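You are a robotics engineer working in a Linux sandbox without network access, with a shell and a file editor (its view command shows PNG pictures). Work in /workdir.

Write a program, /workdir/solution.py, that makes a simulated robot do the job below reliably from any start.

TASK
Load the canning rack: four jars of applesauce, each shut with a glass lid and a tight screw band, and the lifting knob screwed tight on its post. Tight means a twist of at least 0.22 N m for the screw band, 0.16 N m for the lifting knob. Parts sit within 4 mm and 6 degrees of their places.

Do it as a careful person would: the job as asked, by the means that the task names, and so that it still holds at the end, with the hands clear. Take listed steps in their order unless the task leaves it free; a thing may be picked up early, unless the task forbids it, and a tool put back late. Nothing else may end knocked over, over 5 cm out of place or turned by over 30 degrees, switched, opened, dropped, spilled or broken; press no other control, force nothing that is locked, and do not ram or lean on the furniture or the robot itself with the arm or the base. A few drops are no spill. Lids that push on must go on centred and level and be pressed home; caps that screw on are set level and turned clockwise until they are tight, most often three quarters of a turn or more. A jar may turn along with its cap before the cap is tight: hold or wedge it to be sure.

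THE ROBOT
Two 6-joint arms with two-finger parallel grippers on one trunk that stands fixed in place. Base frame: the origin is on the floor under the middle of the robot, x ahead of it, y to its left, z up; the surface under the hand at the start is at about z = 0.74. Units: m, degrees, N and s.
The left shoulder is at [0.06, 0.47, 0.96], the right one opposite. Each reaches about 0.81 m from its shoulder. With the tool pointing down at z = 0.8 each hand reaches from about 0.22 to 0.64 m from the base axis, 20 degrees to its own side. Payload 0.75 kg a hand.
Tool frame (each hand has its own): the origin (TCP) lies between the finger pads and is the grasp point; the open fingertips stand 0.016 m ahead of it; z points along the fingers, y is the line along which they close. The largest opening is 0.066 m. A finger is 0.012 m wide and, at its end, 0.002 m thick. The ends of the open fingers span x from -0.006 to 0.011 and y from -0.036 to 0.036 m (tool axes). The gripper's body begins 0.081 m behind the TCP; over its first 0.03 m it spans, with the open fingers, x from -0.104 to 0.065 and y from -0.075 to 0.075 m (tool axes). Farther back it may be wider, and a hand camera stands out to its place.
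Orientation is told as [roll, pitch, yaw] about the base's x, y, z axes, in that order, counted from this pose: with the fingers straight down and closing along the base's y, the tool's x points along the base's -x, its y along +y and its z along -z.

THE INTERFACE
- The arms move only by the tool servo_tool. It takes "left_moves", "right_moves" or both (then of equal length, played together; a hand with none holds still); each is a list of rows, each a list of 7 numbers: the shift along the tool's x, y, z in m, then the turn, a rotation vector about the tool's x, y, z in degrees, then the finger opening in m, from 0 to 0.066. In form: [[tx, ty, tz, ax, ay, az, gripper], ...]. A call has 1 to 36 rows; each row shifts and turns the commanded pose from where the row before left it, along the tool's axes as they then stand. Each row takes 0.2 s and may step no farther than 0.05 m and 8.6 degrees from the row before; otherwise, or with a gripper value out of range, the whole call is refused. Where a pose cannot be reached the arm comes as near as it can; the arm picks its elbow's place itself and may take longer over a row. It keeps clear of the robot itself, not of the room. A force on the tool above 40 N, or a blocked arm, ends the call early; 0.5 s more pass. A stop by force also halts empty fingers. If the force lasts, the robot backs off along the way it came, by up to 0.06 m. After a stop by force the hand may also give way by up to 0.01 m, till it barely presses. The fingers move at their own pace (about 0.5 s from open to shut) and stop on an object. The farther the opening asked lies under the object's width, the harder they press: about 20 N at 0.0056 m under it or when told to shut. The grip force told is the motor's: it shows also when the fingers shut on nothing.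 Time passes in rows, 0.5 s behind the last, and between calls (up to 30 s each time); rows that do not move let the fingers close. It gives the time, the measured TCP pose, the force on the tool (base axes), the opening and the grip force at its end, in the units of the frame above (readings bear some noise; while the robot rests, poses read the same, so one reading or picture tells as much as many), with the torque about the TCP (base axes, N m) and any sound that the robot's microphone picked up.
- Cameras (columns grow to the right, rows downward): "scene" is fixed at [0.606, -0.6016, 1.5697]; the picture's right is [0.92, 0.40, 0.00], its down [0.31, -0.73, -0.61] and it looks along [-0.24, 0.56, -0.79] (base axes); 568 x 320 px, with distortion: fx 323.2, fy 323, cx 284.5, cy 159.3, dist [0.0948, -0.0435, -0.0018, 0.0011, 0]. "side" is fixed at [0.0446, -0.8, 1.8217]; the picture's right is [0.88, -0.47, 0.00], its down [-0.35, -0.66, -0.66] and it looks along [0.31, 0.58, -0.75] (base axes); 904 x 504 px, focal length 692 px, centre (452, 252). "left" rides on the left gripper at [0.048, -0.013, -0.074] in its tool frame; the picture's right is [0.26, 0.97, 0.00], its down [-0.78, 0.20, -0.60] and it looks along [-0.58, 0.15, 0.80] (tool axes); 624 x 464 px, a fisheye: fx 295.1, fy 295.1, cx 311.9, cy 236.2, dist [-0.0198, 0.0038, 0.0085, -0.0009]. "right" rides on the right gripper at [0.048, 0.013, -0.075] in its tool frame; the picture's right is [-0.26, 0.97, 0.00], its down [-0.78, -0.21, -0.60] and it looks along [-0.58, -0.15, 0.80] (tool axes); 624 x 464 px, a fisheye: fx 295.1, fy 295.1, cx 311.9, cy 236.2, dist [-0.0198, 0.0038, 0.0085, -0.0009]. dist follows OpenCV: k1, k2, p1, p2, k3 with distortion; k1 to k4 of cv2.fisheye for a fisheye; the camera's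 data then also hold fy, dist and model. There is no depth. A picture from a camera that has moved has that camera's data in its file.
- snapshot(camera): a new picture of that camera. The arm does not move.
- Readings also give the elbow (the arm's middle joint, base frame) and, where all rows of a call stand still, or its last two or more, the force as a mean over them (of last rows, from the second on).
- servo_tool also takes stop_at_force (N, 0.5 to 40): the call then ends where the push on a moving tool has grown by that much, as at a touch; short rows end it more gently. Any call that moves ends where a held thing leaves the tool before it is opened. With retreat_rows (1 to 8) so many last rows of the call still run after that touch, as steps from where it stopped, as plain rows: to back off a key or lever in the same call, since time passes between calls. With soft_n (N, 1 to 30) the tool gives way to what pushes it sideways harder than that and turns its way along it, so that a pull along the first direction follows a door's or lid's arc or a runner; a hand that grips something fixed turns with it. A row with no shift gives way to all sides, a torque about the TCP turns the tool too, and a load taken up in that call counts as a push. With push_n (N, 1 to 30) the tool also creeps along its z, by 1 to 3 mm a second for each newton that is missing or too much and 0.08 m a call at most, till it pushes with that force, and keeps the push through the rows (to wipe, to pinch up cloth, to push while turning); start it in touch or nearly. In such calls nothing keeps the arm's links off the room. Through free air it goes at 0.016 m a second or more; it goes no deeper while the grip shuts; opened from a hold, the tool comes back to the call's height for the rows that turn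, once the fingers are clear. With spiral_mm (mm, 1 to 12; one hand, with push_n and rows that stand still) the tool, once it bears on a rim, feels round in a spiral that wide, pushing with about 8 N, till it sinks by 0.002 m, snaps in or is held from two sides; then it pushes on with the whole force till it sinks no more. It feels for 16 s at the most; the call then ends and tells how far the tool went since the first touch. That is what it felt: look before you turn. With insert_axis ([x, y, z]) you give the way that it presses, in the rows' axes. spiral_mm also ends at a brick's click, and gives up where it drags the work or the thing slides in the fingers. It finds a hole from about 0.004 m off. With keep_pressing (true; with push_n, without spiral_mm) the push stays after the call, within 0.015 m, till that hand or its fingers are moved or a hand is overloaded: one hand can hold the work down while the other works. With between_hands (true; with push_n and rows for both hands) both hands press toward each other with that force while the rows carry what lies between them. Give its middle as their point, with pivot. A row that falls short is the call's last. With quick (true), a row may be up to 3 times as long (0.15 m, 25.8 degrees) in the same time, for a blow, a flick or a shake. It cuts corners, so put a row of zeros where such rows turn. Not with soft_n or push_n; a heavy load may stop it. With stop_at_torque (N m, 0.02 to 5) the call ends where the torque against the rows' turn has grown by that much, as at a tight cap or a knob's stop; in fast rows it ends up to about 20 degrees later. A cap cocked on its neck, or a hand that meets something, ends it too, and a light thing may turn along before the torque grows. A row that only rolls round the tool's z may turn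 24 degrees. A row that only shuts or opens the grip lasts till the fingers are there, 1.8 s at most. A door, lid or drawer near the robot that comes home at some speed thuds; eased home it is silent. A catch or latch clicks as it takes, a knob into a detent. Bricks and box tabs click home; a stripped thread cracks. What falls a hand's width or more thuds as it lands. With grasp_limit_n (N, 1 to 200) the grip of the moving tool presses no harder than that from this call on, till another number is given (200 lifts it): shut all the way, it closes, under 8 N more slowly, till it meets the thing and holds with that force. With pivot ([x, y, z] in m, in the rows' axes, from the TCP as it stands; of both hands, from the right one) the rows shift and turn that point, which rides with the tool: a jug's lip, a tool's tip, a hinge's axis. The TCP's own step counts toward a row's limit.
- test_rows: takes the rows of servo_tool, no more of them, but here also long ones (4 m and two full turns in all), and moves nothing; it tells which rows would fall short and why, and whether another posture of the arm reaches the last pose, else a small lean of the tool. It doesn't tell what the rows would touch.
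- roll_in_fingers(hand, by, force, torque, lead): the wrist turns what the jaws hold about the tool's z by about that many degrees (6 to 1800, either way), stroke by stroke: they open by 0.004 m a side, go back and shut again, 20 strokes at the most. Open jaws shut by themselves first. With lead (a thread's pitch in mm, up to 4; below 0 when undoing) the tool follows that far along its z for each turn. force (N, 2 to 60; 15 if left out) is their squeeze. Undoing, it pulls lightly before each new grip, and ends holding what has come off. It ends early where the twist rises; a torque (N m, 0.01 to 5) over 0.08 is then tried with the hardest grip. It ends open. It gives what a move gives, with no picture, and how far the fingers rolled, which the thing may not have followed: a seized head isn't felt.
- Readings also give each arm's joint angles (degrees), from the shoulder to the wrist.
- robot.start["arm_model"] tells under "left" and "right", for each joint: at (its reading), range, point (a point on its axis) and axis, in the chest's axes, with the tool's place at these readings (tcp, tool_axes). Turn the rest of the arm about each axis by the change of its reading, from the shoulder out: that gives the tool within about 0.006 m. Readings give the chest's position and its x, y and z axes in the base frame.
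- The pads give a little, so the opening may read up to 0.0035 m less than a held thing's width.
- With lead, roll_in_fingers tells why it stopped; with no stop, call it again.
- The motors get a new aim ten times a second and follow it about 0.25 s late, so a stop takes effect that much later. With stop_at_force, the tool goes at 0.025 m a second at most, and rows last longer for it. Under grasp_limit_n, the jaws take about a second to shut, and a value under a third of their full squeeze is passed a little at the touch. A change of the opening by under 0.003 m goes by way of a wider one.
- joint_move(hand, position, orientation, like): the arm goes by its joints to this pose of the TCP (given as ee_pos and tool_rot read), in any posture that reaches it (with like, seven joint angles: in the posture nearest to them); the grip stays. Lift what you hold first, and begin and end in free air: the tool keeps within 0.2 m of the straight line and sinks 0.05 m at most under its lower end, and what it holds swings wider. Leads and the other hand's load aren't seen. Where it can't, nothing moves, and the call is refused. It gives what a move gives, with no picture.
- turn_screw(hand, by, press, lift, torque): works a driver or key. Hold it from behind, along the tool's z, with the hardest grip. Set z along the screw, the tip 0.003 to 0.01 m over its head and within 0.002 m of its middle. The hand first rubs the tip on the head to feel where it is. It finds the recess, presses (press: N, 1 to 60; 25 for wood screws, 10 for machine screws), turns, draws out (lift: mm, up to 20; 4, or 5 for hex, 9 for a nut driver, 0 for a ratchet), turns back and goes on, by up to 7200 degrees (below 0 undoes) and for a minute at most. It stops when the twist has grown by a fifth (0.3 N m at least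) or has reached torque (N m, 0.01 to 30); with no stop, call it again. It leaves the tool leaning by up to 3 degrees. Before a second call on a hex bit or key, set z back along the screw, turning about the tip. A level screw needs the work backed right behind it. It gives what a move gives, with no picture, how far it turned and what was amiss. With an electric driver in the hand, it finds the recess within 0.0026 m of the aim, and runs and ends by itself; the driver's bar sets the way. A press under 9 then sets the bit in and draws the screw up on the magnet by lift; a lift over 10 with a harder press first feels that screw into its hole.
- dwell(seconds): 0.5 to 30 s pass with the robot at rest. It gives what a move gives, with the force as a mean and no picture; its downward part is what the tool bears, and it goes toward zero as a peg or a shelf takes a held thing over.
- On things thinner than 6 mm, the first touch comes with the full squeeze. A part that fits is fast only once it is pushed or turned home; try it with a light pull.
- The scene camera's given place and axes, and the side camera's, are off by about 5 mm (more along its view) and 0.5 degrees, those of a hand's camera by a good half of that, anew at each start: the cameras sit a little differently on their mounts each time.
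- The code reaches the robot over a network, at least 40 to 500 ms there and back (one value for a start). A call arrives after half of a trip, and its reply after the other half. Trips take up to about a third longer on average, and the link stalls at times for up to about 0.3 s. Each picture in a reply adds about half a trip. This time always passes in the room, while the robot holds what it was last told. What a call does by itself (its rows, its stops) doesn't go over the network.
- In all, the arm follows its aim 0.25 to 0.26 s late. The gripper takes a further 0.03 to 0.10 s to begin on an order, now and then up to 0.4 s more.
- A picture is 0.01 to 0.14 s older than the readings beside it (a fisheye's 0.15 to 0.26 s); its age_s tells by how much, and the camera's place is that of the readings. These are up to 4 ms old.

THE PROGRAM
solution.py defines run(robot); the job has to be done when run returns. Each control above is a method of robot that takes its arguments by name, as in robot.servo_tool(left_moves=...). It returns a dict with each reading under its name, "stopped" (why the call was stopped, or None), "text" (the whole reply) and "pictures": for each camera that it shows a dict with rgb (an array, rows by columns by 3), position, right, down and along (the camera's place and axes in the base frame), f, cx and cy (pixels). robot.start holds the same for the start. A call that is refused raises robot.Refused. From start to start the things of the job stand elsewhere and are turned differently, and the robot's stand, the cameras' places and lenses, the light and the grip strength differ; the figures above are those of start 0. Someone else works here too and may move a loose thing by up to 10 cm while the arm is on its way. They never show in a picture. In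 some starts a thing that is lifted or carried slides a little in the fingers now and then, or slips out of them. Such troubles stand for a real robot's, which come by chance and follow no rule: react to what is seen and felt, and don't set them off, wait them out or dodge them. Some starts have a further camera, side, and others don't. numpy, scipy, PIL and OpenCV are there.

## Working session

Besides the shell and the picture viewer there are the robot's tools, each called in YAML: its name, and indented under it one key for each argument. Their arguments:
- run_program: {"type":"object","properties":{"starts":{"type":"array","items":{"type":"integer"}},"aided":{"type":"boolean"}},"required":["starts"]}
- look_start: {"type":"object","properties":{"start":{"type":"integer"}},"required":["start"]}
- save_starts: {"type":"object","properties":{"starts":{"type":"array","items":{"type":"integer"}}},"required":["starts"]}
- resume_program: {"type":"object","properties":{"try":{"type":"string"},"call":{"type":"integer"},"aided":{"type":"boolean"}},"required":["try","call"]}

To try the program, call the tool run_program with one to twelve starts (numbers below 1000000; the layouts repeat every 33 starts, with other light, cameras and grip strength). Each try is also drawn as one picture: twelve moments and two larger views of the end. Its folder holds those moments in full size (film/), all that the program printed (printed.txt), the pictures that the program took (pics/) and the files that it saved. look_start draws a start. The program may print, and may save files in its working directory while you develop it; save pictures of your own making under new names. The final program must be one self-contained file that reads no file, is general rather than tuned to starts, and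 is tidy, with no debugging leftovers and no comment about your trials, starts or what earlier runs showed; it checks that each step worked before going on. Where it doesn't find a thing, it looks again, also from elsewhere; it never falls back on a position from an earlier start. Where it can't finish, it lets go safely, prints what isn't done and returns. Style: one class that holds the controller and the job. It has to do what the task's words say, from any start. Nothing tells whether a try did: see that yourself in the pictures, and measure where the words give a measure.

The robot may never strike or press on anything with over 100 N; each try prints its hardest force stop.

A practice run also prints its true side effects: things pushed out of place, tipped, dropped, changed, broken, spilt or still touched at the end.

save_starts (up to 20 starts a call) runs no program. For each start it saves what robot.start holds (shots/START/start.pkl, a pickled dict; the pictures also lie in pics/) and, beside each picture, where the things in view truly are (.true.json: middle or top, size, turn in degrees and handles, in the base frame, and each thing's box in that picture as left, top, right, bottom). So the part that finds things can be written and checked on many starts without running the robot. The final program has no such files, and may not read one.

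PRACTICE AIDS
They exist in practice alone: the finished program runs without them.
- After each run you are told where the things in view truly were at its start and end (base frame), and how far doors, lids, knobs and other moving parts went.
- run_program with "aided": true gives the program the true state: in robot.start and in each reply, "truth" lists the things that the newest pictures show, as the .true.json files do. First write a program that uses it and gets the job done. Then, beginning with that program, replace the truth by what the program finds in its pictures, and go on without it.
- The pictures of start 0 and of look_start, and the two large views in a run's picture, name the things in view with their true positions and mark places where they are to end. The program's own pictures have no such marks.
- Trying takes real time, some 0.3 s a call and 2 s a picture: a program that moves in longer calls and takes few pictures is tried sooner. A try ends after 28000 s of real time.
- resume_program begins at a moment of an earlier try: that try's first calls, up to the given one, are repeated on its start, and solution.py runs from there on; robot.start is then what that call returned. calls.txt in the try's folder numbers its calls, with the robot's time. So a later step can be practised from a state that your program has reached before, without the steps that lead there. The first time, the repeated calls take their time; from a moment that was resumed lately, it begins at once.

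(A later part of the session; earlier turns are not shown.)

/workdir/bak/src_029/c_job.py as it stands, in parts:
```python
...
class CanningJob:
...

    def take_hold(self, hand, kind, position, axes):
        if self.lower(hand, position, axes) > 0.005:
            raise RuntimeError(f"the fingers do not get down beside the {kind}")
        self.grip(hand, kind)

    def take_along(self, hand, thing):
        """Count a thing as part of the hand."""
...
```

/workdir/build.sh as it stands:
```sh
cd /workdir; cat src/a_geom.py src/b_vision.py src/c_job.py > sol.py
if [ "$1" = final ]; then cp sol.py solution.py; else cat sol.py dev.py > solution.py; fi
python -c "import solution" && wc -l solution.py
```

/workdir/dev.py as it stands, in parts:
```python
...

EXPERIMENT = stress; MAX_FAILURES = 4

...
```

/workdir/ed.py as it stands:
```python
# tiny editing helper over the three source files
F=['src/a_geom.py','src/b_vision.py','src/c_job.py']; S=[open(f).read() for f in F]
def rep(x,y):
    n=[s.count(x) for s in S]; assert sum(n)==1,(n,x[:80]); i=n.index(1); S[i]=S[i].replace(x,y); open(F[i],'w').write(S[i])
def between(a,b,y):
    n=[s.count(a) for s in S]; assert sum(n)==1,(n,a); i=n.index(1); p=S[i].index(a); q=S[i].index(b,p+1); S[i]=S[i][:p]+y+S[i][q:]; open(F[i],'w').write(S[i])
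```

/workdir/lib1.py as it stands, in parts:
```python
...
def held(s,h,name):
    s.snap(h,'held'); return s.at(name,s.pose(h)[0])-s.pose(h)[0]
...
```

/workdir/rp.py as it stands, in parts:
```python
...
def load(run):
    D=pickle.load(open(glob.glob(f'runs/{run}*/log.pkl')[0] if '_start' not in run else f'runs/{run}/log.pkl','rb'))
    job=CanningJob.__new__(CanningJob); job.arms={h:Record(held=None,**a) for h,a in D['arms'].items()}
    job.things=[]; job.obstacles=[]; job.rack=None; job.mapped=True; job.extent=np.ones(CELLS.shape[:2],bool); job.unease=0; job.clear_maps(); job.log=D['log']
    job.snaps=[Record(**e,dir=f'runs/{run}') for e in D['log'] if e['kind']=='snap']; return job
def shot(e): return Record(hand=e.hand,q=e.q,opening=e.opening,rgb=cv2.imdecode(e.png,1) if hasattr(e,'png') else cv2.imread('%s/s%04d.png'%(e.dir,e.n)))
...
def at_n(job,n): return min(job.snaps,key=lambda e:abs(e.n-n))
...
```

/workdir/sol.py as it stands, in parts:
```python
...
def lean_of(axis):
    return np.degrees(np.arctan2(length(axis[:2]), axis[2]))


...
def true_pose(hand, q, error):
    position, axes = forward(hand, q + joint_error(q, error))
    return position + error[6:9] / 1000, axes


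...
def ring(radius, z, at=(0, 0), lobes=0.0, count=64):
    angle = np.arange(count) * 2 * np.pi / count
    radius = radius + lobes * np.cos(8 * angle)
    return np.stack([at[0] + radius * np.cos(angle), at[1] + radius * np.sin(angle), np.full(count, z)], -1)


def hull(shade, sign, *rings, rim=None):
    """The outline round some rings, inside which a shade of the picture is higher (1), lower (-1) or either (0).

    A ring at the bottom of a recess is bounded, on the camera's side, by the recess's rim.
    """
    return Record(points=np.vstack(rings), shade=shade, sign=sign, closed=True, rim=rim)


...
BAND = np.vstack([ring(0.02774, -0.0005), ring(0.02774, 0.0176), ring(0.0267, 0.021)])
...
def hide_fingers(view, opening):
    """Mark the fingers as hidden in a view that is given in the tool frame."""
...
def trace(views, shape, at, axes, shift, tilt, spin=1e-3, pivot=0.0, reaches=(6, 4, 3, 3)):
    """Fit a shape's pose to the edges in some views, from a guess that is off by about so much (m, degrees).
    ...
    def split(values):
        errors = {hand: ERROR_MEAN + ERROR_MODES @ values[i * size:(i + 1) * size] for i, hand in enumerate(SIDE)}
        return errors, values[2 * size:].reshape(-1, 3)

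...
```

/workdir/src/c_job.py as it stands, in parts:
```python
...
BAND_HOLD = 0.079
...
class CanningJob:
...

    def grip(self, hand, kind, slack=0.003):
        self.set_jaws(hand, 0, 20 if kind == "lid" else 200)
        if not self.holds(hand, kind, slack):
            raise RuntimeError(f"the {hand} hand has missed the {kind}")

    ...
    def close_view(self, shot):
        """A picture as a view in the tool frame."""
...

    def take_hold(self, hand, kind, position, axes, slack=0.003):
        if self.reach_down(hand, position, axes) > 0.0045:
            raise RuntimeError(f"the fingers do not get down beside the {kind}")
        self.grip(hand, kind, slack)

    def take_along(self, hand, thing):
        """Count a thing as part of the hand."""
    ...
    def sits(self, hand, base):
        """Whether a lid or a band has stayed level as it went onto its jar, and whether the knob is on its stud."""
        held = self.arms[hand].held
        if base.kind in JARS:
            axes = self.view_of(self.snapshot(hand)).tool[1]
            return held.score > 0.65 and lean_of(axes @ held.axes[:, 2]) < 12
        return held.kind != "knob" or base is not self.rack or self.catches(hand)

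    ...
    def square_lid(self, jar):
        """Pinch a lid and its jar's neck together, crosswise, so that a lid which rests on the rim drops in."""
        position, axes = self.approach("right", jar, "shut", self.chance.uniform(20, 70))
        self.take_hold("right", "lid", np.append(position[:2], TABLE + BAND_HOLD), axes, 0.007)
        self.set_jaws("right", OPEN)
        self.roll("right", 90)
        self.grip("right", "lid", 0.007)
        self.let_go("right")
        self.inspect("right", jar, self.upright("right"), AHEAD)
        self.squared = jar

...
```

```bash
cd /workdir && cat src/b_vision.py
```

```text
def ring(radius, z, at=(0, 0), lobes=0.0, count=64):
    angle = np.arange(count) * 2 * np.pi / count
    radius = radius + lobes * np.cos(8 * angle)
    return np.stack([at[0] + radius * np.cos(angle), at[1] + radius * np.sin(angle), np.full(count, z)], -1)


def hull(shade, sign, *rings, rim=None):
    """The outline round some rings, inside which a shade of the picture is higher (1), lower (-1) or either (0).

    A ring at the bottom of a recess is bounded, on the camera's side, by the recess's rim.
    """
    return Record(points=np.vstack(rings), shade=shade, sign=sign, closed=True, rim=rim)


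def lid_outlines(z):
    return [hull("red", -1, ring(GASKET_RADIUS, z + 0.0067)),
            hull("red", 0, ring(0.0241, z + 0.0046), ring(0.0231, z + 0.0132))]


def finger_outlines(opening):
    corners = np.array([[13.86, 10.8, -10], [9.58, -1.01, 13.16], [0.18, -1.28, 12.57], [-12.8, 2.21, -25]]) / 1000
    return [Record(points=(corners + Y * opening / 2) * [1, side, 1], shade="dark", sign=-side, closed=False,
                   rim=None) for side in (1, -1)]


# How a round feature looks from above: rings (shade, from, to, weight) that find it in a picture, circles
# (shade, radius, least, most) whose shades confirm it, and the share of its outline that has to fit.
SAUCE = Record(score=0.5,
               rings=[("orange", 0, 0.017, 0.5), ("sauce", 0, 0.017, 0.5), ("sauce", 0.022, 0.028, -0.7)],
               circles=[("orange", 0.005, 0.3, 1), ("orange", 0.013, 0.5, 1), ("sauce", 0.012, 0.2, 1)])
GASKET = Record(score=0.7,
                rings=[("red", 0.0195, 0.0235, 1.5), ("red", 0, 0.016, -1.5), ("orange", 0, 0.022, -1)],
                circles=[("red", 0.008, -0.7, 0.15), ("red", 0.0165, -0.7, 0.2), ("orange", 0.0212, 0, 0.3),
                         ("dark", 0.01, 0, 0.6)])
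BRASS = Record(score=0.75,
               rings=[("orange", 0.021, 0.026, 1), ("orange", 0, 0.012, -0.6), ("orange", 0.032, 0.037, -0.4)],
               circles=[("orange", 0.0235, 0.7, 1)])
BLACK = Record(score=0.76,
               rings=[("dark", 0, 0.014, 1), ("dark", 0.022, 0.028, -1)],
               circles=[("dark", 0.005, 0.4, 1), ("dark", 0.012, 0.4, 1), ("orange", 0.019, 0, 0.3)])

# The thickness of the board on which lids lie, and how far it reaches from its middle.
BOARD, BOARD_REACH = 0.008, np.array([0.15, 0.035])
# The heights of a jar's rim and of its lid, and a gasket's inner radius.
JAR_RIM, LID_SEAT, GASKET_RADIUS = 0.068, 0.0625, 0.01894
FILLING = ring(0.0236, 0.004), ring(0.025, 0.01), ring(0.025, 0.0496)
BAND = np.vstack([ring(0.02774, -0.0005), ring(0.02774, 0.0176), ring(0.0267, 0.021)])
BAND_HOLE = hull("orange", -1, ring(0.0198, 0.079))
SHUT_JAR = hull("orange", 1, *FILLING, BAND + Z * 0.06)

# The parts, with heights counted from each one's foot. A jar is "lidded" once it bears a lid, "banded" once it
# bears a band too and "shut" once that is tight. mark: the height of its round feature; shape: its outlines;
# hold: where the pads take it; depth: how far below that the fingertips may go; width: what the grip then reads.
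PARTS = {
    "jar": Record(radius=0.028, height=0.068, mark=0.058, hold=0.040, depth=0.012, width=0.055, look=SAUCE,
                  shape=[hull("orange", 1, ring(0.0223, 0.0533), rim=ring(0.0223, 0.0627)),
                         hull("orange", 1, *FILLING, ring(0.0201, 0.058))]),
    "lidded": Record(radius=0.028, height=0.0755, mark=0.0692, hold=0.040, depth=0.012, width=0.055, look=GASKET,
                     shape=lid_outlines(LID_SEAT)),
    "banded": Record(radius=0.0285, height=0.0795, mark=0.0795, hold=0.040, depth=0.012, width=0.055, look=BRASS,
                     shape=[BAND_HOLE]),
    "shut": Record(radius=0.0285, height=0.0795, mark=0.0795, hold=0.070, depth=0.011, width=0.055, look=BRASS,
                   shape=[BAND_HOLE, SHUT_JAR]),
    "lid": Record(radius=0.024, height=0.013, mark=0.0067, hold=0.010, depth=0.007, width=0.047, look=GASKET,
                  shape=lid_outlines(0)),
    "band": Record(radius=0.0285, height=0.021, mark=0.021, hold=0.012, depth=0.009, width=0.055, look=BRASS,
                   shape=[hull("orange", 1, BAND)]),
    "knob": Record(radius=0.018, height=0.034, mark=0.03, hold=0.028, depth=0.012, width=0.034, look=BLACK,
                   shape=[hull("dark", 1, ring(0.0114, 0.0023), *(ring(0.0169, z, lobes=0.0014) for z in (0.021, 0.0337)))]),
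}
JARS = ("jar", "lidded", "banded", "shut")
LOOSE = ("jar", "lid", "band", "knob")
# The share of its outline that fits when a part is found where it truly sits in the fingers.
HELD_SCORES = {"jar": 0.55, "lid": 0.72, "band": 0.8, "shut": 0.68, "knob": 0.68}

RACK_RADIUS, PLATE, WELL_RIM, POST_TOP = 0.104, 0.005, 0.023, 0.117
WELLS = about(Z, np.arange(4) * 90) @ [0.0467, 0.0467, 0]
HOLES = np.vstack([WELLS, *(about(Z, np.arange(4) * 90) @ [r, 0, 0] for r in (0.040, 0.075))])
RACK_SHAPE = [hull("grey", 1, ring(0.1035, 0, count=128), ring(0.1035, PLATE, count=128)),
              *(hull("grey", -1, ring(0.005, PLATE / 2, at, count=16)) for at in HOLES)]

# The map of the table top.
CELL = 0.0025
CELLS = np.stack(np.meshgrid(np.arange(0.15, 0.9, CELL), np.arange(-0.6, 0.6, CELL), [TABLE], indexing="ij"), -1)[:, :, 0]


def colours(rgb):
    """Red and blue against green, and green itself, all as logarithms."""
    log = np.log(cv2.GaussianBlur(np.asarray(rgb, np.float32), (0, 0), 0.8) + 6)
    return log[..., 0] - log[..., 1], log[..., 2] - log[..., 1], log[..., 1]


def table_colour(rgbs):
    """The commonest greenish colour in these pictures."""
    red, blue, light = (np.ravel(layer) for layer in zip(*map(colours, rgbs)))
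    green = (light > np.log(55)) & (light < np.log(245)) & (red + blue < -0.1) & (red < 0.15)
    counts, reds, blues = np.histogram2d(red[green], blue[green], bins=80, range=((-0.55, 0.25), (-0.55, 0.25)))
    i, j = np.unravel_index(cv2.GaussianBlur(counts, (0, 0), 2).argmax(), counts.shape)
    green &= np.hypot(red - reds[i] - 0.005, blue - blues[j] - 0.005) < 0.05
    return [np.median(layer[green]) for layer in (red, blue, light)]


def shades(rgb, table):
    """Maps of how each pixel differs from the table top."""
    red, blue, light = (layer - level for layer, level in zip(colours(rgb), table))
    for _ in range(2):
        bare = (np.hypot(red + blue, 0.5 * (red - blue)) < 0.1) & (light > -1.0)
        if bare.sum() > 5000:
            red, blue, light = (layer - np.median(layer[bare]) for layer in (red, blue, light))
    return dict(orange=np.clip((red - blue - 0.15) / 0.55, 0, 1), red=np.clip(red / 0.25, -1, 1),
                sauce=np.clip(0.25 - (red + blue) / 0.35, 0, 1), grey=np.clip((red + blue) / 0.25, 0, 1),
                dark=np.clip((-light - 0.35) / 0.75, 0, 1), bare=bare.astype(np.float32),
                pale=(bare | ((light > -0.15) & (red + blue > 0) & (abs(red - blue) < 0.3))).astype(np.float32))


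def project(view, points):
    """Pixels of points in a fisheye picture."""
    ray = (points - view.eye) @ view.axes
    aside = length(ray[..., :2]) + 1e-12
    angle = np.arctan2(aside, ray[..., 2])
    scale = angle * np.polyval([*view.dist[::-1], 1], angle**2) / aside
    return ray[..., :2] * scale[..., None] * view.focal + view.centre


def sample(image, pixels):
    return map_coordinates(image, [pixels[..., 1], pixels[..., 0]], order=1)


def hide(view, points):
    """Mark what lies inside the outline round these points as hidden."""
    outline = cv2.convexHull(project(view, points).round().astype(np.int32))
    cv2.fillPoly(view.clear, [outline], 0)


def hide_fingers(view, opening):
    """Mark the fingers as hidden in a view that is given in the tool frame."""
    for finger in finger_outlines(opening):
        corners = project(view, finger.points)
        outer, inner = 9 * corners[0] - 8 * corners[1], 9 * corners[3] - 8 * corners[2]
        outline = [np.vstack([outer, corners, inner, [outer[0], inner[1]]]).round().astype(np.int32)]
        cv2.fillPoly(view.clear, outline, 0)
        cv2.polylines(view.clear, outline, True, 0, 9)


def envelope(thing, margin=0.0):
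    part = PARTS[thing.kind]
    rings = [ring(part.radius + margin, z, count=16) for z in (0, part.height)]
    return placed(np.vstack(rings), thing.at, thing.axes)


def from_above(view, height, *images):
    """Images of a view, redrawn on the table's map as if all they show lay at this height."""
    coarse = project(view, CELLS[1::3, 1::3] + Z * height).astype(np.float32)
    pixels = cv2.resize(coarse, (0, 0), fx=3, fy=3)
    return [cv2.remap(image, pixels, None, cv2.INTER_LINEAR) for image in images]


def ring_mean(image, inner, outer):
    size = int(outer / CELL)
    radius = np.hypot(*np.mgrid[-size:size + 1, -size:size + 1]) * CELL
    kernel = ((radius >= inner) & (radius <= outer)).astype(np.float32)
    return cv2.filter2D(image, -1, kernel / kernel.sum(), borderType=cv2.BORDER_CONSTANT)


def on_map(image, points):
    return sample(image.astype(np.float32), (points - CELLS[0, 0])[..., 1::-1] / CELL)


def find_edges(view, outline, at, axes, reach):
    """Points along an outline, with the normal, the offset and the strength of the nearest edge."""
    points = outline.points @ axes.T + at
    if outline.rim is not None:
        near = (outline.points * [1, 1, 0]) @ axes.T @ (view.eye - at) > 0
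        points[near] = outline.rim[near] @ axes.T + at
    pixels = project(view, points)
    if outline.closed:
        order = cv2.convexHull(pixels.astype(np.float32), returnPoints=False)[:, 0]
        order = np.append(order, order[0])
        points, pixels = points[order], pixels[order]
    run = np.append(0, np.cumsum(length(np.diff(pixels, axis=0))))
    count = int(np.clip(run[-1] / 4, 10, 90))
    where = np.interp((np.arange(count) + 0.5) / count * run[-1], run, np.arange(len(run)))
    chord = np.diff(points, axis=0)[where.astype(int)]
    points = points[where.astype(int)] + chord * (where % 1)[:, None]
    pixels = project(view, points)
    normal = unit(project(view, points + 1e-4 * unit(chord)) - pixels)[:, ::-1] * [1, -1]

    steps = np.arange(-reach - 1, reach + 1.1, 0.5)
    lines = pixels[:, None] + steps[:, None] * normal[:, None]
    profile = sample(view.shades[outline.shade], lines)
    drop = (profile[:, :-4] - profile[:, 4:]) * (sample(view.clear, lines[:, 2:-2]) > 0.99)
    drop = outline.sign * drop if outline.sign else abs(drop)
    steps = steps[2:-2]
    best = np.argmax(drop * np.exp(-0.5 * (steps / reach) ** 2), 1)
    top = drop[np.arange(count), best]
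    peak = np.clip(drop - top[:, None] / 2, 0, None) * (abs(steps - steps[best, None]) <= 2.5) + 1e-9
    seen = sample(view.clear, pixels) > 0.99
    slope = np.stack([((project(view, points + 1e-5 * axis) - pixels) * normal).sum(1) for axis in (X, Y, Z)], 1)
    return points, slope * 1e5, peak @ steps / peak.sum(1), np.clip((top - 0.06) / 0.14, 0, 1) * seen, seen


def trace(views, shape, at, axes, shift, tilt, spin=1e-3, pivot=0.0, reaches=(6, 4, 3, 3)):
    """Fit a shape's pose to the edges in some views, from a guess that is off by about so much (m, degrees).

    It turns about the point at the height pivot. The score is the share of the outline in view that fits.
    """
    spread = np.append(np.broadcast_to(shift, 3), np.radians([tilt, tilt, spin]))
    change, middle, posed, foot = np.zeros(6), at + pivot * axes[:, 2], axes, at
    for reach in reaches:
        edges = [find_edges(view, outline, foot, posed, reach) for view in views for outline in shape]
        points, slope, offset, strength, seen = map(np.concatenate, zip(*edges))
        slope = np.hstack([slope, np.cross(points - middle - change[:3], slope)])
        step = np.zeros(6)
        for tolerance in (1, 0.5, 0.3, 0.25):
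            weight = strength / (1 + ((offset - slope @ step) / (tolerance * reach)) ** 2) ** 2 * 4 / reach**2
            step = np.linalg.solve(slope.T @ (slope * weight[:, None]) + np.diag(spread**-2),
                                   slope.T @ (weight * offset) - change / spread**2)
        change = change + step
        posed = turn(np.degrees(change[3:])) @ axes
        foot = middle + change[:3] - pivot * posed[:, 2]
    fitting = strength * (abs(offset - slope @ step) < 1 + 0.0005 * length(slope[:, :3]))
    return Record(at=foot, axes=posed, score=fitting.sum() / max(seen.sum(), 1), seen=seen.mean())


def trace_part(view, kind, at, axes, shift, tilt, wide=()):
    part = PARTS[kind]
    spins, spin = ((0, 15, 30), 12) if kind == "knob" else ((0,), 1e-3)
    # A lid's outer outline is lost from afar, and a jar's from straight above.
    lost = part.look is GASKET and length(view.eye - at) > 0.25 or kind == "jar" and lean_of(view.eye - at) < 12
    shape = part.shape[:1] if lost else part.shape
    fits = [trace([view], shape, at, axes @ about(Z, angle), shift, tilt, spin, part.mark, (*wide, 8, 5, 3, 3))
            for angle in spins]
    return max(fits, key=lambda fit: fit.score)


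def trace_held(view, held):
    """The pose of a part in the fingers, where it may have slid or swung since it was last seen."""
    def fitted(slide, swing):
        at, axes = about(Y, swing) @ (held.at - slide * held.axes[:, 2]), about(Y, swing) @ held.axes
        return trace_part(view, held.kind, at, axes, (0.003, 0.0007, 0.003), 4, (16, 10))

    fit = fitted(0, 0)
    if fit.score > HELD_SCORES[held.kind]:
        return fit
    slides = np.array([-0.15, 0, 0.18, 0.35]) * max(PARTS[held.kind].height, 0.03)
    other = max((fitted(*change) for change in product(slides, (0, 15, -15, 30, -30))), key=lambda fit: fit.score)
    return other if other.score > fit.score + 0.08 else fit


def trace_lid(views, lid):
    """The pose of a lid, which may lie aslant on the edge of its board: that in which all views show a round gasket."""
    part = PARTS["lid"]
    gasket, mark = part.shape[0], lid.at + part.mark * lid.axes[:, 2]
    frames = turn([(x, y, 0) for x, y in product(range(-36, 37, 2), repeat=2)])
    guesses = [(mark - part.mark * axes[:, 2], axes) for axes in (np.eye(3), *turn(ring(25, 0, count=4)))]
    fits = [max((trace([view], [gasket], *guess, 0.01, 20, pivot=part.mark, reaches=(16, 10, 6, 4, 3, 3))
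                 for guess in guesses), key=lambda fit: fit.score) for view in views]
    least = max(0.6, max(fit.score for fit in fits) - 0.2)
    ovality, marks = 0, []
    for view, fit in zip(views, fits):
        if fit.score > least and unit(view.eye - fit.at) @ fit.axes[:, 2] > 0.45:
            rays = (placed(gasket.points[::4], fit.at, fit.axes) - view.eye) @ frames
            cut = rays / -rays[..., 2:]
            middle = (np.linalg.pinv(cut) @ length(cut[..., :2])[..., None] ** 2)[..., 0] * [0.5, 0.5, 0] - Z
            radii = length(cut - middle[:, None])
            ovality = ovality + radii.var(1) / radii.mean(1) ** 2
            marks.append(view.eye + (frames @ middle[..., None])[..., 0] * GASKET_RADIUS / radii.mean(1)[:, None])
    if len(marks) < 2:
        return None
    best = np.argmin(ovality + 0.04 * (length(np.array(marks) - mark) ** 2).sum(0))
    axes = frames[best] if lean_of(frames[best, :, 2]) > 5 else np.eye(3)
    at = np.mean(marks, 0)[best] - part.mark * axes[:, 2]
    # It rests either on the table or on the board.
    resting = TABLE + GASKET_RADIUS * length(axes[:2, 2])
    bare = np.concatenate([shade_round(view, "bare", ring(0.03, TABLE, at)) for view in views]).mean()
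    at[2] = resting + BOARD * (at[2] - resting + BOARD * (0.5 - bare) > BOARD / 2)
    return Record(at=at, axes=axes)


def shade_round(view, shade, points):
    """The shade at those of these points that nothing in the hand hides."""
    pixels = project(view, points)
    return sample(view.shades[shade], pixels[sample(view.clear, pixels) > 0.99])


def looks_like(view, kind, fit):
    """Whether a fit is good and shows the part's own shades, and for a jar the sauce behind its near wall."""
    part = PARTS[kind]
    checks = [(shade, ring(radius, part.mark) @ fit.axes.T, *limits) for shade, radius, *limits in part.look.circles]
    if kind in JARS and lean_of(view.eye - fit.at - Z * part.mark) > 25:
        wall = 0.025 * unit((view.eye - fit.at) * [1, 1, 0])
        checks.append(("orange", wall + np.outer(np.linspace(0.025, 0.04, 6), Z), 0.15, 1))
    for shade, points, least, most in checks:
        values = shade_round(view, shade, fit.at + points)
        if ((values >= least) & (values <= most)).sum() < 0.75 * len(values):
            return False
    return fit.score > part.look.score and fit.seen > 0.7


def detect(view, slack=0.0, kinds=("jar", "lidded", "banded", "lid", "band", "knob")):
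    """The parts that stand on the table, on the lid board or in the rack; slack allows for a poor calibration."""
    found = []
    for kind in kinds:
        part = PARTS[kind]
        names = {name for name, *_ in part.look.rings}
        clear, *layers = from_above(view, part.mark + 0.003, view.clear, *(view.shades[name] for name in names))
        layers = dict(zip(names, layers))
        match = sum(weight * ring_mean(layers[name], inner, outer) for name, inner, outer, weight in part.look.rings)
        match *= (unit(view.eye - CELLS - Z * part.mark)[..., 2] > 0.5) & (ring_mean(clear, 0, 0.022) > 0.7)
        raised = 0.009 if kind in ("lid", "banded") else 0.0
        tilt = 15 if part.look is GASKET else 1 + 100 * slack
        for cell in CELLS[(match == cv2.dilate(match, np.ones((15, 15)))) & (match > 0.4)]:
            fit = trace_part(view, kind, cell + Z * raised / 2, np.eye(3), (0.01, 0.01, 0.001 + slack + raised / 3), tilt / 3)
            mark = fit.at + fit.axes[:, 2] * part.mark
            ray, height = mark - view.eye, mark[2] - part.mark - TABLE
            excess = height - np.clip(height, 0, raised)
            if fit.score < 0.2 or abs(excess) > 0.004 + 0.03 * length(ray) + slack:
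                continue
            shift = 0.005, 0.005, 0.0005 + slack + raised / 9
            fit = trace_part(view, kind, fit.at - ray * excess / ray[2], fit.axes, shift, tilt)
            around = shade_round(view, "bare", ring(0.052, TABLE, fit.at))
            if looks_like(view, kind, fit) and (kind == "banded" or around.sum() > 0.2 * len(around)):
                mark = fit.at + fit.axes[:, 2] * part.mark
                axes = leaning(fit.axes[:, 2]) if kind == "lid" else np.eye(3)
                found.append(Record(kind=kind, at=mark - axes[:, 2] * part.mark, axes=axes, range=length(ray),
                                    view=view, sightings=1, gauged=False))
    return found


def discs(circles):
    """A map of the cells within any of these circles (x, y, radius)."""
    inside = np.zeros(CELLS.shape[:2], np.uint8)
    for x, y, radius, *_ in circles:
        row, column, size = np.round(16 * np.append((x, y) - CELLS[0, 0, :2], radius) / CELL).astype(int).tolist()
        cv2.circle(inside, (column, row), size, 1, -1, shift=4)
    return inside > 0


def table_outline(ground):
    """A map of the cells within the outline of the largest patch of bare table."""
    _, labels, sizes, _ = cv2.connectedComponentsWithStats(cv2.morphologyEx(np.uint8(ground), cv2.MORPH_OPEN, np.ones((5, 5))))
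    corners = cv2.convexHull(cv2.findNonZero(np.uint8(labels == 1 + sizes[1:, cv2.CC_STAT_AREA].argmax())))
    return cv2.fillConvexPoly(np.zeros(ground.shape, np.uint8), corners, 1) > 0


def find_obstacles(views, ground, explained):
    """Upright cylinders (x, y, radius, top) that hold the things on the table which are no part of the job."""
    wide = ring_mean(np.float32(ground), 0, 0.012) > 0.9
    unexplained = np.maximum.accumulate(wide) & ~explained
    table = cv2.morphologyEx(np.uint8(wide), cv2.MORPH_CLOSE, np.ones((35, 35)))
    tops = np.zeros(ground.shape, np.float32)
    floors = [cv2.erode(view.shades["pale"], np.ones((4, 4))) * view.clear for view in views]
    # A place is solid if no picture shows the table through it, though several ought to.
    for height in np.arange(0.025, 0.15, 0.015):
        looks = through = 0
        for view, floor in zip(views, floors):
            clear, pale = from_above(view, height, view.clear, floor)
            behind = view.eye + (CELLS - view.eye) / (1 - height / (view.eye[2] - TABLE))
            looks, through = looks + clear * on_map(table, behind), through + pale
        solid = ring_mean(np.float32((looks > 1.5) & (through < 0.5)), 0, 0.006) > 0.95
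        tops[solid & unexplained] = height + 0.01
    # A broad patch is taken for a sheet that leans back from its front edge.
    covered = np.uint8(unexplained & (ring_mean(np.float32(ground), 0, 0.012) < 0.6))
    sheets = cv2.morphologyEx(covered, cv2.MORPH_OPEN, np.ones((37, 37)))
    slopes = np.minimum(sheets * np.cumsum(sheets, 0) * 1.5 * CELL + sheets * 0.015, 0.22)
    solids = []
    for heights, step, radius in ((tops * (sheets == 0), 3, 0.012), (slopes, 8, 0.018)):
        cells, heights = CELLS[::step, ::step], heights[::step, ::step]
        solids += [(x, y, radius, z + top) for (x, y, z), top in zip(cells[heights > 0], heights[heights > 0])]
    return solids


def bare_share(views, height):
    """A map of the share of these views that show the table's colour at this height."""
    layers = np.array([from_above(view, height, view.clear, view.shades["bare"] * view.clear) for view in views])
    looks, bare = layers.sum(0)
    return (bare + 0.0005) / (looks + 0.001)


def find_board(views):
    """A map of the cells under the lid board: a long patch with bare table all round it."""
    bare, best = bare_share(views, BOARD), -np.inf
    offsets = np.moveaxis(np.mgrid[-70:71, -70:71, :1], 0, -1)[:, :, 0] * CELL
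    for axes in about(Z, np.arange(0, 180, 1.5)):
        outside = (abs(offsets @ axes)[..., :2] - BOARD_REACH).max(-1)
        inner, outer = outside < 0, (outside > 0.002) & (outside < 0.015)
        match = cv2.filter2D(bare, -1, outer / outer.sum() - inner / inner.sum(), borderType=cv2.BORDER_CONSTANT)
        if match.max() > best:
            best, pose = match.max(), (CELLS.reshape(-1, 3)[match.argmax()], axes)
    return (abs((CELLS - pose[0]) @ pose[1])[..., :2] < BOARD_REACH + 0.002).all(-1) & (best > 0.35)


def find_rack(views):
    """The rack's pose: the round patch that hides the table, turned so that its holes fit."""
    bare = bare_share(views, PLATE / 2)
    match = ring_mean(bare, 0.108, 0.122) - 1.5 * ring_mean(bare, 0.05, 0.1)
    middle = CELLS.reshape(-1, 3)[match.argmax()]
    shifts = np.stack(np.meshgrid(*[np.arange(-4, 5) * CELL] * 2, [0]), -1).reshape(-1, 3)
    yaws = np.arange(-45, 45, 2)
    holes = HOLES @ about(Z, yaws).swapaxes(1, 2) + middle + shifts[:, None, None]
    match = on_map(ring_mean(bare, 0, 0.004) - ring_mean(bare, 0.007, 0.011), holes).sum(2)
    shift, yaw = np.unravel_index(match.argmax(), match.shape)
    return trace(views, RACK_SHAPE, middle + shifts[shift], about(Z, yaws[yaw]), (0.005, 0.005, 0.001), 0.1, 4)


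def calibrate(sightings):
    """Both arms' errors: those with which the sightings of each part agree best."""
    places, records = [], []
    for found in sorted(sightings, key=lambda found: found.range):
        view, mark = found.view, found.at + found.axes[:, 2] * PARTS[found.kind].mark
        same = [i for i, (kind, at) in enumerate(places) if kind == found.kind and length((at - mark)[:2]) < 0.04]
        if not same:
            places.append((found.kind, np.append(mark[:2], TABLE + PARTS[found.kind].mark)))
        position, axes = view.tool
        records.append((view.hand, view.q, (view.eye - position) @ axes, (mark - position) @ axes,
                        same[0] if same else len(places) - 1))
    hands, qs, eyes, features, numbers = map(np.array, zip(*records))
    kinds, places = map(np.array, zip(*places))
    size = len(ERROR_MEAN)

    def split(values):
        errors = {hand: ERROR_MEAN + ERROR_MODES @ values[i * size:(i + 1) * size] for i, hand in enumerate(SIDE)}
        return errors, values[2 * size:].reshape(-1, 3)

    def residuals(values):
        errors, shifts = split(values)
        result = [values[:2 * size], shifts[:, 2] / np.where(kinds == "lid", 5, 0.4)]
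        for hand, error in errors.items():
            own = hands == hand
            position, axes = true_pose(hand, qs[own], error)
            expected = (places + shifts / 1000)[numbers[own]] - position
            miss = np.einsum("ni,nij->nj", expected, axes @ turn([*error[9:], 0])) - features[own]
            ray = features[own] - eyes[own]
            along = unit(ray) * (miss * unit(ray)).sum(1)[:, None]
            miss = (miss - 0.85 * along) / (0.0002 + 0.002 * length(ray))[:, None]
            result.append(miss / (1 + (length(miss)[:, None] / outlier) ** 2) ** 0.35)
        return np.concatenate([np.ravel(part) for part in result])

    values = np.zeros(2 * size + places.size)
    for outlier in (20, 2):
        values = least_squares(residuals, values, max_nfev=15).x
    return split(values)[0]
```

```bash
cd /workdir && grep -h "sits" runs/033_*/ev.txt | awk '{$1="";$2="";print}' | sort | head -70
```

```text
  sits False band 1.00 [ 6. 0.5 17.2] lean25.4 err[-1.7 0. 1.1] tilt24
  sits False band 1.00 [ 6.5 -0.5 14.1] lean37.6 err[-1.1 -0.8 0.4] tilt36
  sits False band 1.00 [ 6.9 -0.4 15.8] lean25.0 err[-0.5 -1.5 0.8] tilt24
  sits False band 1.00 [ 7.3 -0.3 16.1] lean28.7 err[-2. -0.2 1.3] tilt27
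  sits True band 0.80 [ 5.1 -0.9 17. ] lean0.4 err[-1.6 -1.2 -0.5] tilt1
  sits True band 0.85 [ 5. -0.7 18.9] lean0.6 err[-3.3 -1.6 0.6] tilt1
  sits True band 0.85 [ 5.3 -0.5 16.6] lean0.6 err[-2.6 -2.3 0.3] tilt0
  sits True band 0.86 [ 3.2 -0.4 18. ] lean0.4 err[ 0.3 -1. 1.2] tilt0
  sits True band 0.90 [ 3.5 -0.7 17.6] lean1.8 err[-0.9 -1. 0.6] tilt2
  sits True band 0.93 [ 4.7 0.6 18. ] lean0.8 err[0.4 1.2 1.1] tilt0
  sits True band 0.97 [ 4.6 -0.8 16.3] lean7.3 err[ 0.3 -0.6 0.5] tilt20
  sits True band 0.98 [ 4.9 -0.6 17.9] lean1.8 err[-0.5 -0.6 0.3] tilt1
  sits True band 0.99 [ 3.9 -0.8 19.6] lean0.8 err[ 0. -1.4 -0. ] tilt1
  sits True band 1.00 [ 2.7 0.6 16.7] lean0.8 err[-1.4 2. 1. ] tilt0
  sits True band 1.00 [ 3.7 -0.8 20. ] lean0.7 err[-3.9 -1.1 -1.6] tilt2
  sits True band 1.00 [ 4.2 -0.9 17.3] lean0.9 err[-0.8 -1. -0.5] tilt1
  sits True lid 0.73 [ 5.6 -0.3 19. ] lean0.3 err[ 0.5 -1.2 0.8] tilt2
  sits True lid 0.87 [ 5.8 -0.7 21.4] lean0.2 err[-3.5 -1.1 -2.2] tilt1
  sits True lid 0.92 [ 3.1 -0.6 19.8] lean1.0 err[-0.8 -0.9 0.3] tilt2
  sits True lid 0.93 [ 3.9 -0.5 17.5] lean0.6 err[-1.1 -0.9 0.4] tilt0
  sits True lid 0.93 [ 4.3 -0.8 17.1] lean3.2 err[ 1.1 -1.2 0.3] tilt2
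  sits True lid 0.94 [ 4.1 -0.6 19.9] lean0.5 err[-1.4 0.4 0.7] tilt1
  sits True lid 0.95 [ 2.9 -0.6 17.6] lean2.9 err[-0.8 -1.4 -0.4] tilt4
  sits True lid 0.95 [ 5.6 -0.5 19.6] lean0.9 err[ 0.1 -0.7 -1.6] tilt2
  sits True lid 0.96 [ 4.1 -0.9 19.4] lean1.8 err[ 0. -0.9 -0.5] tilt1
  sits True lid 0.97 [ 4.1 -0.4 19.3] lean0.3 err[-0.4 -0.5 -0.3] tilt1
  sits True lid 0.97 [ 7.5 -1. 19.8] lean0.6 err[-2.9 -1.4 -0.1] tilt1
  sits True lid 0.99 [ 4.6 -0.6 23.5] lean0.5 err[-2. -2.6 0.2] tilt1
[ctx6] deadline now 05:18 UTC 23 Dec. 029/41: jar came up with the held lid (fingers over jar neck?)
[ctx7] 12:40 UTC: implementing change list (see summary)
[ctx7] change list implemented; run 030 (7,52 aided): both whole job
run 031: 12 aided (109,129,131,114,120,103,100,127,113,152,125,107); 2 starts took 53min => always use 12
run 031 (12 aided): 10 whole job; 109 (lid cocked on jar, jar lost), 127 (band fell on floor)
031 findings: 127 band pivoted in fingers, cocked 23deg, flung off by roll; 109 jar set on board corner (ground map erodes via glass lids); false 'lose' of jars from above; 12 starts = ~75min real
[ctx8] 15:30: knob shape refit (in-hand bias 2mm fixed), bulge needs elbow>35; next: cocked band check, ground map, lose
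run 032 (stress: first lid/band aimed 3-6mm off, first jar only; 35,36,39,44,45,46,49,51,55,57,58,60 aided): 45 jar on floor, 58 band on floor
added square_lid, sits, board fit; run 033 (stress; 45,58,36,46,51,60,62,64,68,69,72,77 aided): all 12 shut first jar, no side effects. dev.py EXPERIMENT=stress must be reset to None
```

```bash
cd /workdir && cat t53.py; cat t43.py; cat rp.py; ls runs | tail -40; df -h . | tail -1
```

```text
from rp import *
import os,re
for f in sorted(glob.glob('runs/032_start*/log.pkl')):
    run=f.split('/')[1]; job=load(run)
    for l in open(f'runs/{run}/ev.txt'):
        if ' sits ' in l:
            e=at_n(job,int(l.split()[0])); h=Record(**e.held); v=job.close_view(shot(e)); hide_fingers(v,e.opening)
            f0=trace_part(v,h.kind,h.at,h.axes,(0.003,0.0007,0.003),4,(16,10)); f1=trace_held(v,h)
            o='%s %d %s plain %.2f d%.1f rot%.0f held %.2f'%(run[4:],e.n,h.kind,f0.score,length(f0.at-h.at)*1000,lean_of(h.axes.T@f0.axes[:,2]),f1.score)
            if h.kind=='band':
                f2=trace([v],[hull('orange',-1,ring(.0198,.0205))],h.at,h.axes,(0.003,0.0007,0.003),4,pivot=.012,reaches=(16,10,8,5,3,3))
                o+=' hole %.2f rot%.0f'%(f2.score,lean_of(h.axes.T@f2.axes[:,2]))
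            print(o,l.split()[-1])
S=[]
for f in sorted(glob.glob('runs/03[012]_start*/log.pkl')):
    run=f.split('/')[1]; job=load(run)
    for e in job.snaps:
        if e.hand=='left' and e.q[4]<0 and e.truth:
            v=vw(job,e); p=e.other[0]; at=p-Z*BAND_HOLD
            fit=trace([v],[SHUT_JAR],at,np.eye(3),(0.004,0.004,0.002),2,pivot=0.07,reaches=(20,12,8,5,3))
            up=any(t['name']==NM['jar'] and t['centre'][2]>.79 for t in e.truth); S.append((up,round(fit.score,2)))
print(sorted(S))
from rp import *
import os
from multiprocessing import Pool
from t31 import big
SH=[hull("orange",1,BAND),hull("orange",-1,ring(0.0198,0.0205))]
def est(v,at):
    fits=[trace([v],SH,at+Z*.0625+Z*.012-.012*ax[:,2],ax,(.004,.004,.002),10,pivot=.012,reaches=(12,8,5,3,3)) for ax in (np.eye(3),*turn(ring(20,0,count=4)))]
    return fits
def one(run):
    job=load(run); out=[]; L=open(f'runs/{run}/ev.txt').read().split('\n')
    for i,l in enumerate(L):
        if 'carry_out PLAN' in l and ' band[' in l and '->lidded' in l:
            m=[x for x in L[i+1:i+40] if ' seen banded' in x]
            lo=[x for x in L[i+1:i+40] if ' lower ' in x]
            if not m or any('carry_out' in x for x in L[i+1:L.index(m[0])]): continue
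            n1=int(m[0][:4]); n0=max(int(x[:4]) for x in lo if int(x[:4])<n1); e=[e for e in job.snaps if e.n>n0][0]
            at=np.array([float(x) for x in l[l.index('->lidded [')+10:].split(']')[0].split()]); at[2]=TABLE
            tb=min([t for t in e.truth if 'band' in t['name']],key=lambda t:length(t['centre']-at-Z*.07)); tj=min([t for t in e.truth if 'jar' in t['name']],key=lambda t:length(t['centre']-at)); tl=min([t for t in e.truth if 'lid' in t['name']],key=lambda t:length(t['centre']-at-Z*.07))
            v=vw(job,e); F=est(v,at); f=max(F,key=lambda f:f.score)
            out.append(('%s %d band tilt %d z %.3f off %s lid tilt %d | view %.0f flat %.2f/%.0f best %.2f/%.0f z%.4f'%(run,e.n,tb['tilt'],tb['centre'][2],((np.array(tb['centre'])-tj['centre'])[:2]*1000).round(),tl['tilt'],lean_of(v.eye-at-Z*.08),F[0].score,lean_of(F[0].axes[:,2]),f.score,lean_of(f.axes[:,2]),f.at[2]+.0105),big(v,SH,f.at,f.axes,'%s %d'%(run[9:],e.n),k=1.3,ctr=.012)))
    return out
if __name__=='__main__':
    R=[r for r in sorted(os.listdir('runs')) if any(r.startswith(a) for a in sys.argv[1:]) and os.path.exists(f'runs/{r}/log.pkl')]
    O=sum(Pool(2).map(one,R),[])
    for s,im in O: print(s[4:])
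    grid([im for s,im in O],9)
import pickle,glob,sys,time
exec(''.join(open(f'src/{n}.py').read() for n in('a_geom','b_vision','c_job')))
from zoom import grid
np.set_printoptions(precision=4,suppress=True,linewidth=200)
NM={'jar':'preserving jar','lidded':'preserving jar','banded':'preserving jar','shut':'preserving jar','lid':'glass lid','band':'screw band','knob':'lifting knob','rack':'canning rack'}
def load(run):
    D=pickle.load(open(glob.glob(f'runs/{run}*/log.pkl')[0] if '_start' not in run else f'runs/{run}/log.pkl','rb'))
    job=CanningJob.__new__(CanningJob); job.arms={h:Record(held=None,**a) for h,a in D['arms'].items()}
    job.things=[]; job.obstacles=[]; job.rack=None; job.mapped=True; job.extent=np.ones(CELLS.shape[:2],bool); job.unease=0; job.clear_maps(); job.log=D['log']
    job.snaps=[Record(**e,dir=f'runs/{run}') for e in D['log'] if e['kind']=='snap']; return job
def shot(e): return Record(hand=e.hand,q=e.q,opening=e.opening,rgb=cv2.imdecode(e.png,1) if hasattr(e,'png') else cv2.imread('%s/s%04d.png'%(e.dir,e.n)))
def vw(job,e):
    job.arms[e.hand].held=e.held and Record(**e.held); return job.view_of(shot(e))
def at_n(job,n): return min(job.snaps,key=lambda e:abs(e.n-n))
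def draw(v,things=(),txt='',k=1):
    im=cv2.cvtColor(v.rgb,4).copy(); edge=cv2.morphologyEx(v.clear,cv2.MORPH_GRADIENT,np.ones((2,2)))>0; im[edge]=(255,80,0)
    for d in things:
        for o in PARTS[d.kind].shape:
            P=find_edges(v,o,d.at,d.axes,3)[0]
            for p in project(v,P): cv2.circle(im,(int(p[0]+.5),int(p[1]+.5)),1,(0,0,255),-1)
        p=project(v,d.at+Z*PARTS[d.kind].mark); cv2.putText(im,d.kind,(int(p[0]-12),int(p[1]+4)),0,.45,(255,255,255))
    im=cv2.resize(im,None,fx=k,fy=k,interpolation=cv2.INTER_AREA); cv2.putText(im,txt,(3,15),0,.5,(0,255,255)); return im
def show(run,ns,k=.75,cols=4):
    job=load(run); ims=[]
    for n in ns:
        e=at_n(job,n); v=vw(job,e); D=detect(v,0); h=job.arms[e.hand].held
        if h: D.append(Record(kind=h.kind,at=v.tool[0]+v.tool[1]@h.at,axes=v.tool[1]@h.axes)); 
        ims.append(draw(v,D,'%s %d %s'%(run[-9:],e.n,e.hand),k))
    return ims
if __name__=='__main__':
    ims=[]
    for a in sys.argv[1:]:
        r,ns=a.split(':'); ims+=show(r,[int(n) for n in ns.split(',')])
    grid(ims,min(4,len(ims)))
029_start52
029_start73
030_start52
030_start7
031_start100
031_start103
031_start107
031_start109
031_start113
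031_start114
031_start120
031_start125
031_start127
031_start129
031_start131
031_start152
032_start35
032_start36
032_start39
032_start44
032_start45
032_start46
032_start49
032_start51
032_start55
032_start57
032_start58
032_start60
033_start36
033_start45
033_start46
033_start51
033_start58
033_start60
033_start62
033_start64
033_start68
033_start69
033_start72
033_start77
/dev/vda        252G  4.5G   77G   6% /
```

```bash
cd /workdir && cat > t54.py <<'E'
from rp import *
import os,re
SH=[hull("orange",1,BAND),hull("orange",-1,ring(0.0198,0.0205))]
for f in sorted(glob.glob('runs/03[23]_start*/log.pkl')):
    run=f.split('/')[1]; job=load(run)
    for l in open(f'runs/{run}/ev.txt'):
        if ' sits ' in l and 'band' in l:
            e=at_n(job,int(l.split()[0])); h=Record(**e.held); v=job.close_view(shot(e)); hide_fingers(v,e.opening)
            p,a=true_pose(e.hand,e.q,job.arms[e.hand].error)
            o='%s %d '%(run,e.n)
            for sh,tilt in ((SH[:1],4),(SH[:1],12),(SH,4),(SH,12)):
                f2=trace([v],sh,h.at,h.axes,(0.003,0.0015,0.003),tilt,pivot=.021,reaches=(16,10,8,5,3,3))
                o+=' | %.2f %4.1f'%(f2.score,lean_of(a@f2.axes[:,2]))
            print(o,l.split()[-1])
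E
python t54.py
```

```text
032_start35 127  | 0.92  0.8 | 0.91  0.8 | 0.81  4.0 | 0.80  4.4 tilt0
032_start36 112  | 0.38  1.1 | 0.51 16.9 | 0.18  4.0 | 0.27 17.3 tilt42
032_start36 226  | 0.90  0.5 | 0.94  1.0 | 0.79  3.8 | 0.80  3.9 tilt1
032_start39 117  | 0.95  1.0 | 0.95  2.0 | 0.81  4.4 | 0.80  4.7 tilt1
032_start44 132  | 0.98  0.6 | 0.98  0.6 | 0.72  1.1 | 0.72  1.1 tilt0
032_start45 102  | 1.00  6.9 | 1.00  8.4 | 0.77  7.0 | 0.77  7.0 tilt9
032_start46 124  | 0.20  0.7 | 0.25  1.6 | 0.12  0.6 | 0.14  4.1 tilt36
032_start46 210  | 1.00  1.2 | 1.00  1.8 | 0.82  3.4 | 0.82  3.5 tilt0
032_start49 142  | 0.93  0.0 | 0.93  0.0 | 0.72  1.4 | 0.81  5.3 tilt0
032_start51 100  | 0.87  6.6 | 0.88  7.7 | 0.72  6.3 | 0.72  6.4 tilt8
032_start55 129  | 0.96  0.3 | 0.96  0.3 | 0.79  4.0 | 0.80  4.0 tilt2
032_start57 125  | 0.98  0.2 | 0.98  0.3 | 0.72  1.3 | 0.72  1.3 tilt1
032_start58 109  | 0.86  1.5 | 0.86  2.4 | 0.77  5.2 | 0.76  5.3 tilt3
032_start58 201  | 1.00  0.2 | 1.00  0.3 | 0.83  3.4 | 0.83  3.4 tilt1
032_start60 103  | 1.00  1.9 | 1.00  1.9 | 0.80  4.2 | 0.80  4.3 tilt1
033_start36 114  | 0.26  1.2 | 0.28  5.8 | 0.11  0.8 | 0.14  6.4 tilt36
033_start36 170  | 0.93  0.7 | 0.93  0.9 | 0.83  3.6 | 0.82  3.7 tilt0
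033_start45 117  | 0.99  1.1 | 0.99  1.2 | 0.80  4.3 | 0.79  4.5 tilt1
033_start46 147  | 0.28  0.4 | 0.45 14.0 | 0.13  0.6 | 0.21 13.6 tilt24
033_start46 208  | 0.86  0.5 | 0.86  0.9 | 0.81  2.9 | 0.81  3.0 tilt0
033_start51 116  | 0.93  6.1 | 1.00 14.4 | 0.81 11.2 | 0.80 14.3 tilt20
033_start58 140  | 0.80  0.4 | 0.80  0.4 | 0.66  1.6 | 0.78  5.8 tilt1
033_start60 128  | 1.00  1.3 | 1.00  1.6 | 0.81  2.3 | 0.81  3.1 tilt1
033_start62 115  | 0.34  2.8 | 0.47  0.8 | 0.14  1.6 | 0.21  2.2 tilt27
033_start62 169  | 1.00  1.3 | 1.00  1.7 | 0.81  3.5 | 0.81  3.6 tilt0
033_start64 120  | 1.00  0.9 | 1.00  1.2 | 0.81  3.7 | 0.81  3.8 tilt2
033_start68 140  | 0.85  0.7 | 0.85  0.9 | 0.77  4.3 | 0.77  4.4 tilt0
033_start69 136  | 0.97  2.1 | 0.97  2.2 | 0.81  3.1 | 0.81  3.3 tilt1
033_start72 203  | 0.91  2.0 | 0.94  2.8 | 0.80  3.0 | 0.79  3.2 tilt2
033_start77 174  | 0.36  1.7 | 0.37  6.1 | 0.23  2.7 | 0.27  4.3 tilt24
033_start77 231  | 0.85  0.4 | 0.84  1.3 | 0.80  3.9 | 0.80  3.9 tilt1
```

```bash
cd /workdir && python - <<'E'
from ed import *
rep('''    def grip(self, hand, kind, slack=0.003):''','''    def grip(self, hand, kind, slack=0.003):''')
rep('''    def take_hold(self, hand, kind, position, axes, slack=0.003):''','''    def take_hold(self, hand, kind, position, axes):''')
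rep('''        self.grip(hand, kind, slack)

    def take_along''','''        self.grip(hand, kind)

    def take_along''')
rep('''TABLE + BAND_HOLD), axes, 0.007)''','''TABLE + BAND_HOLD), axes)''')
rep('''self.grip("right", "lid", 0.007)''','''self.grip("right", "lid")''')
rep('''lean_of(axes @ held.axes[:, 2]) < 12''','''lean_of(axes @ held.axes[:, 2]) < 5''')
E
grep -h -A12 "square_lid" runs/033_*/ev.txt | grep grip | awk '{print $5}' | sort | tr '\n' ' '
sed -i 's/^EXPERIMENT = stress; MAX_FAILURES = 4/EXPERIMENT = None; MAX_FAILURES = 8/' dev.py && sh build.sh
```

```text
0.0462 0.0463 0.0464 0.0464 0.0465 0.0467 0.0468 0.0468 0.0469 0.0469 0.0469 0.0469 0.047 0.047 0.047 0.047 0.047 0.047 0.047 0.0471 0.0471 0.0471 0.0471 0.0471 0.0471 0.0471 0.0472 0.0472 0.0472 0.0472 0.0472 0.0472 0.0472 0.0473 0.0549 0.055 0.0551 0.0551 0.0552 0.0553 0.0555 0.0556 0.0556 0.0557 0.0557 0.0557 0.0558 0.056 1851 solution.py
```

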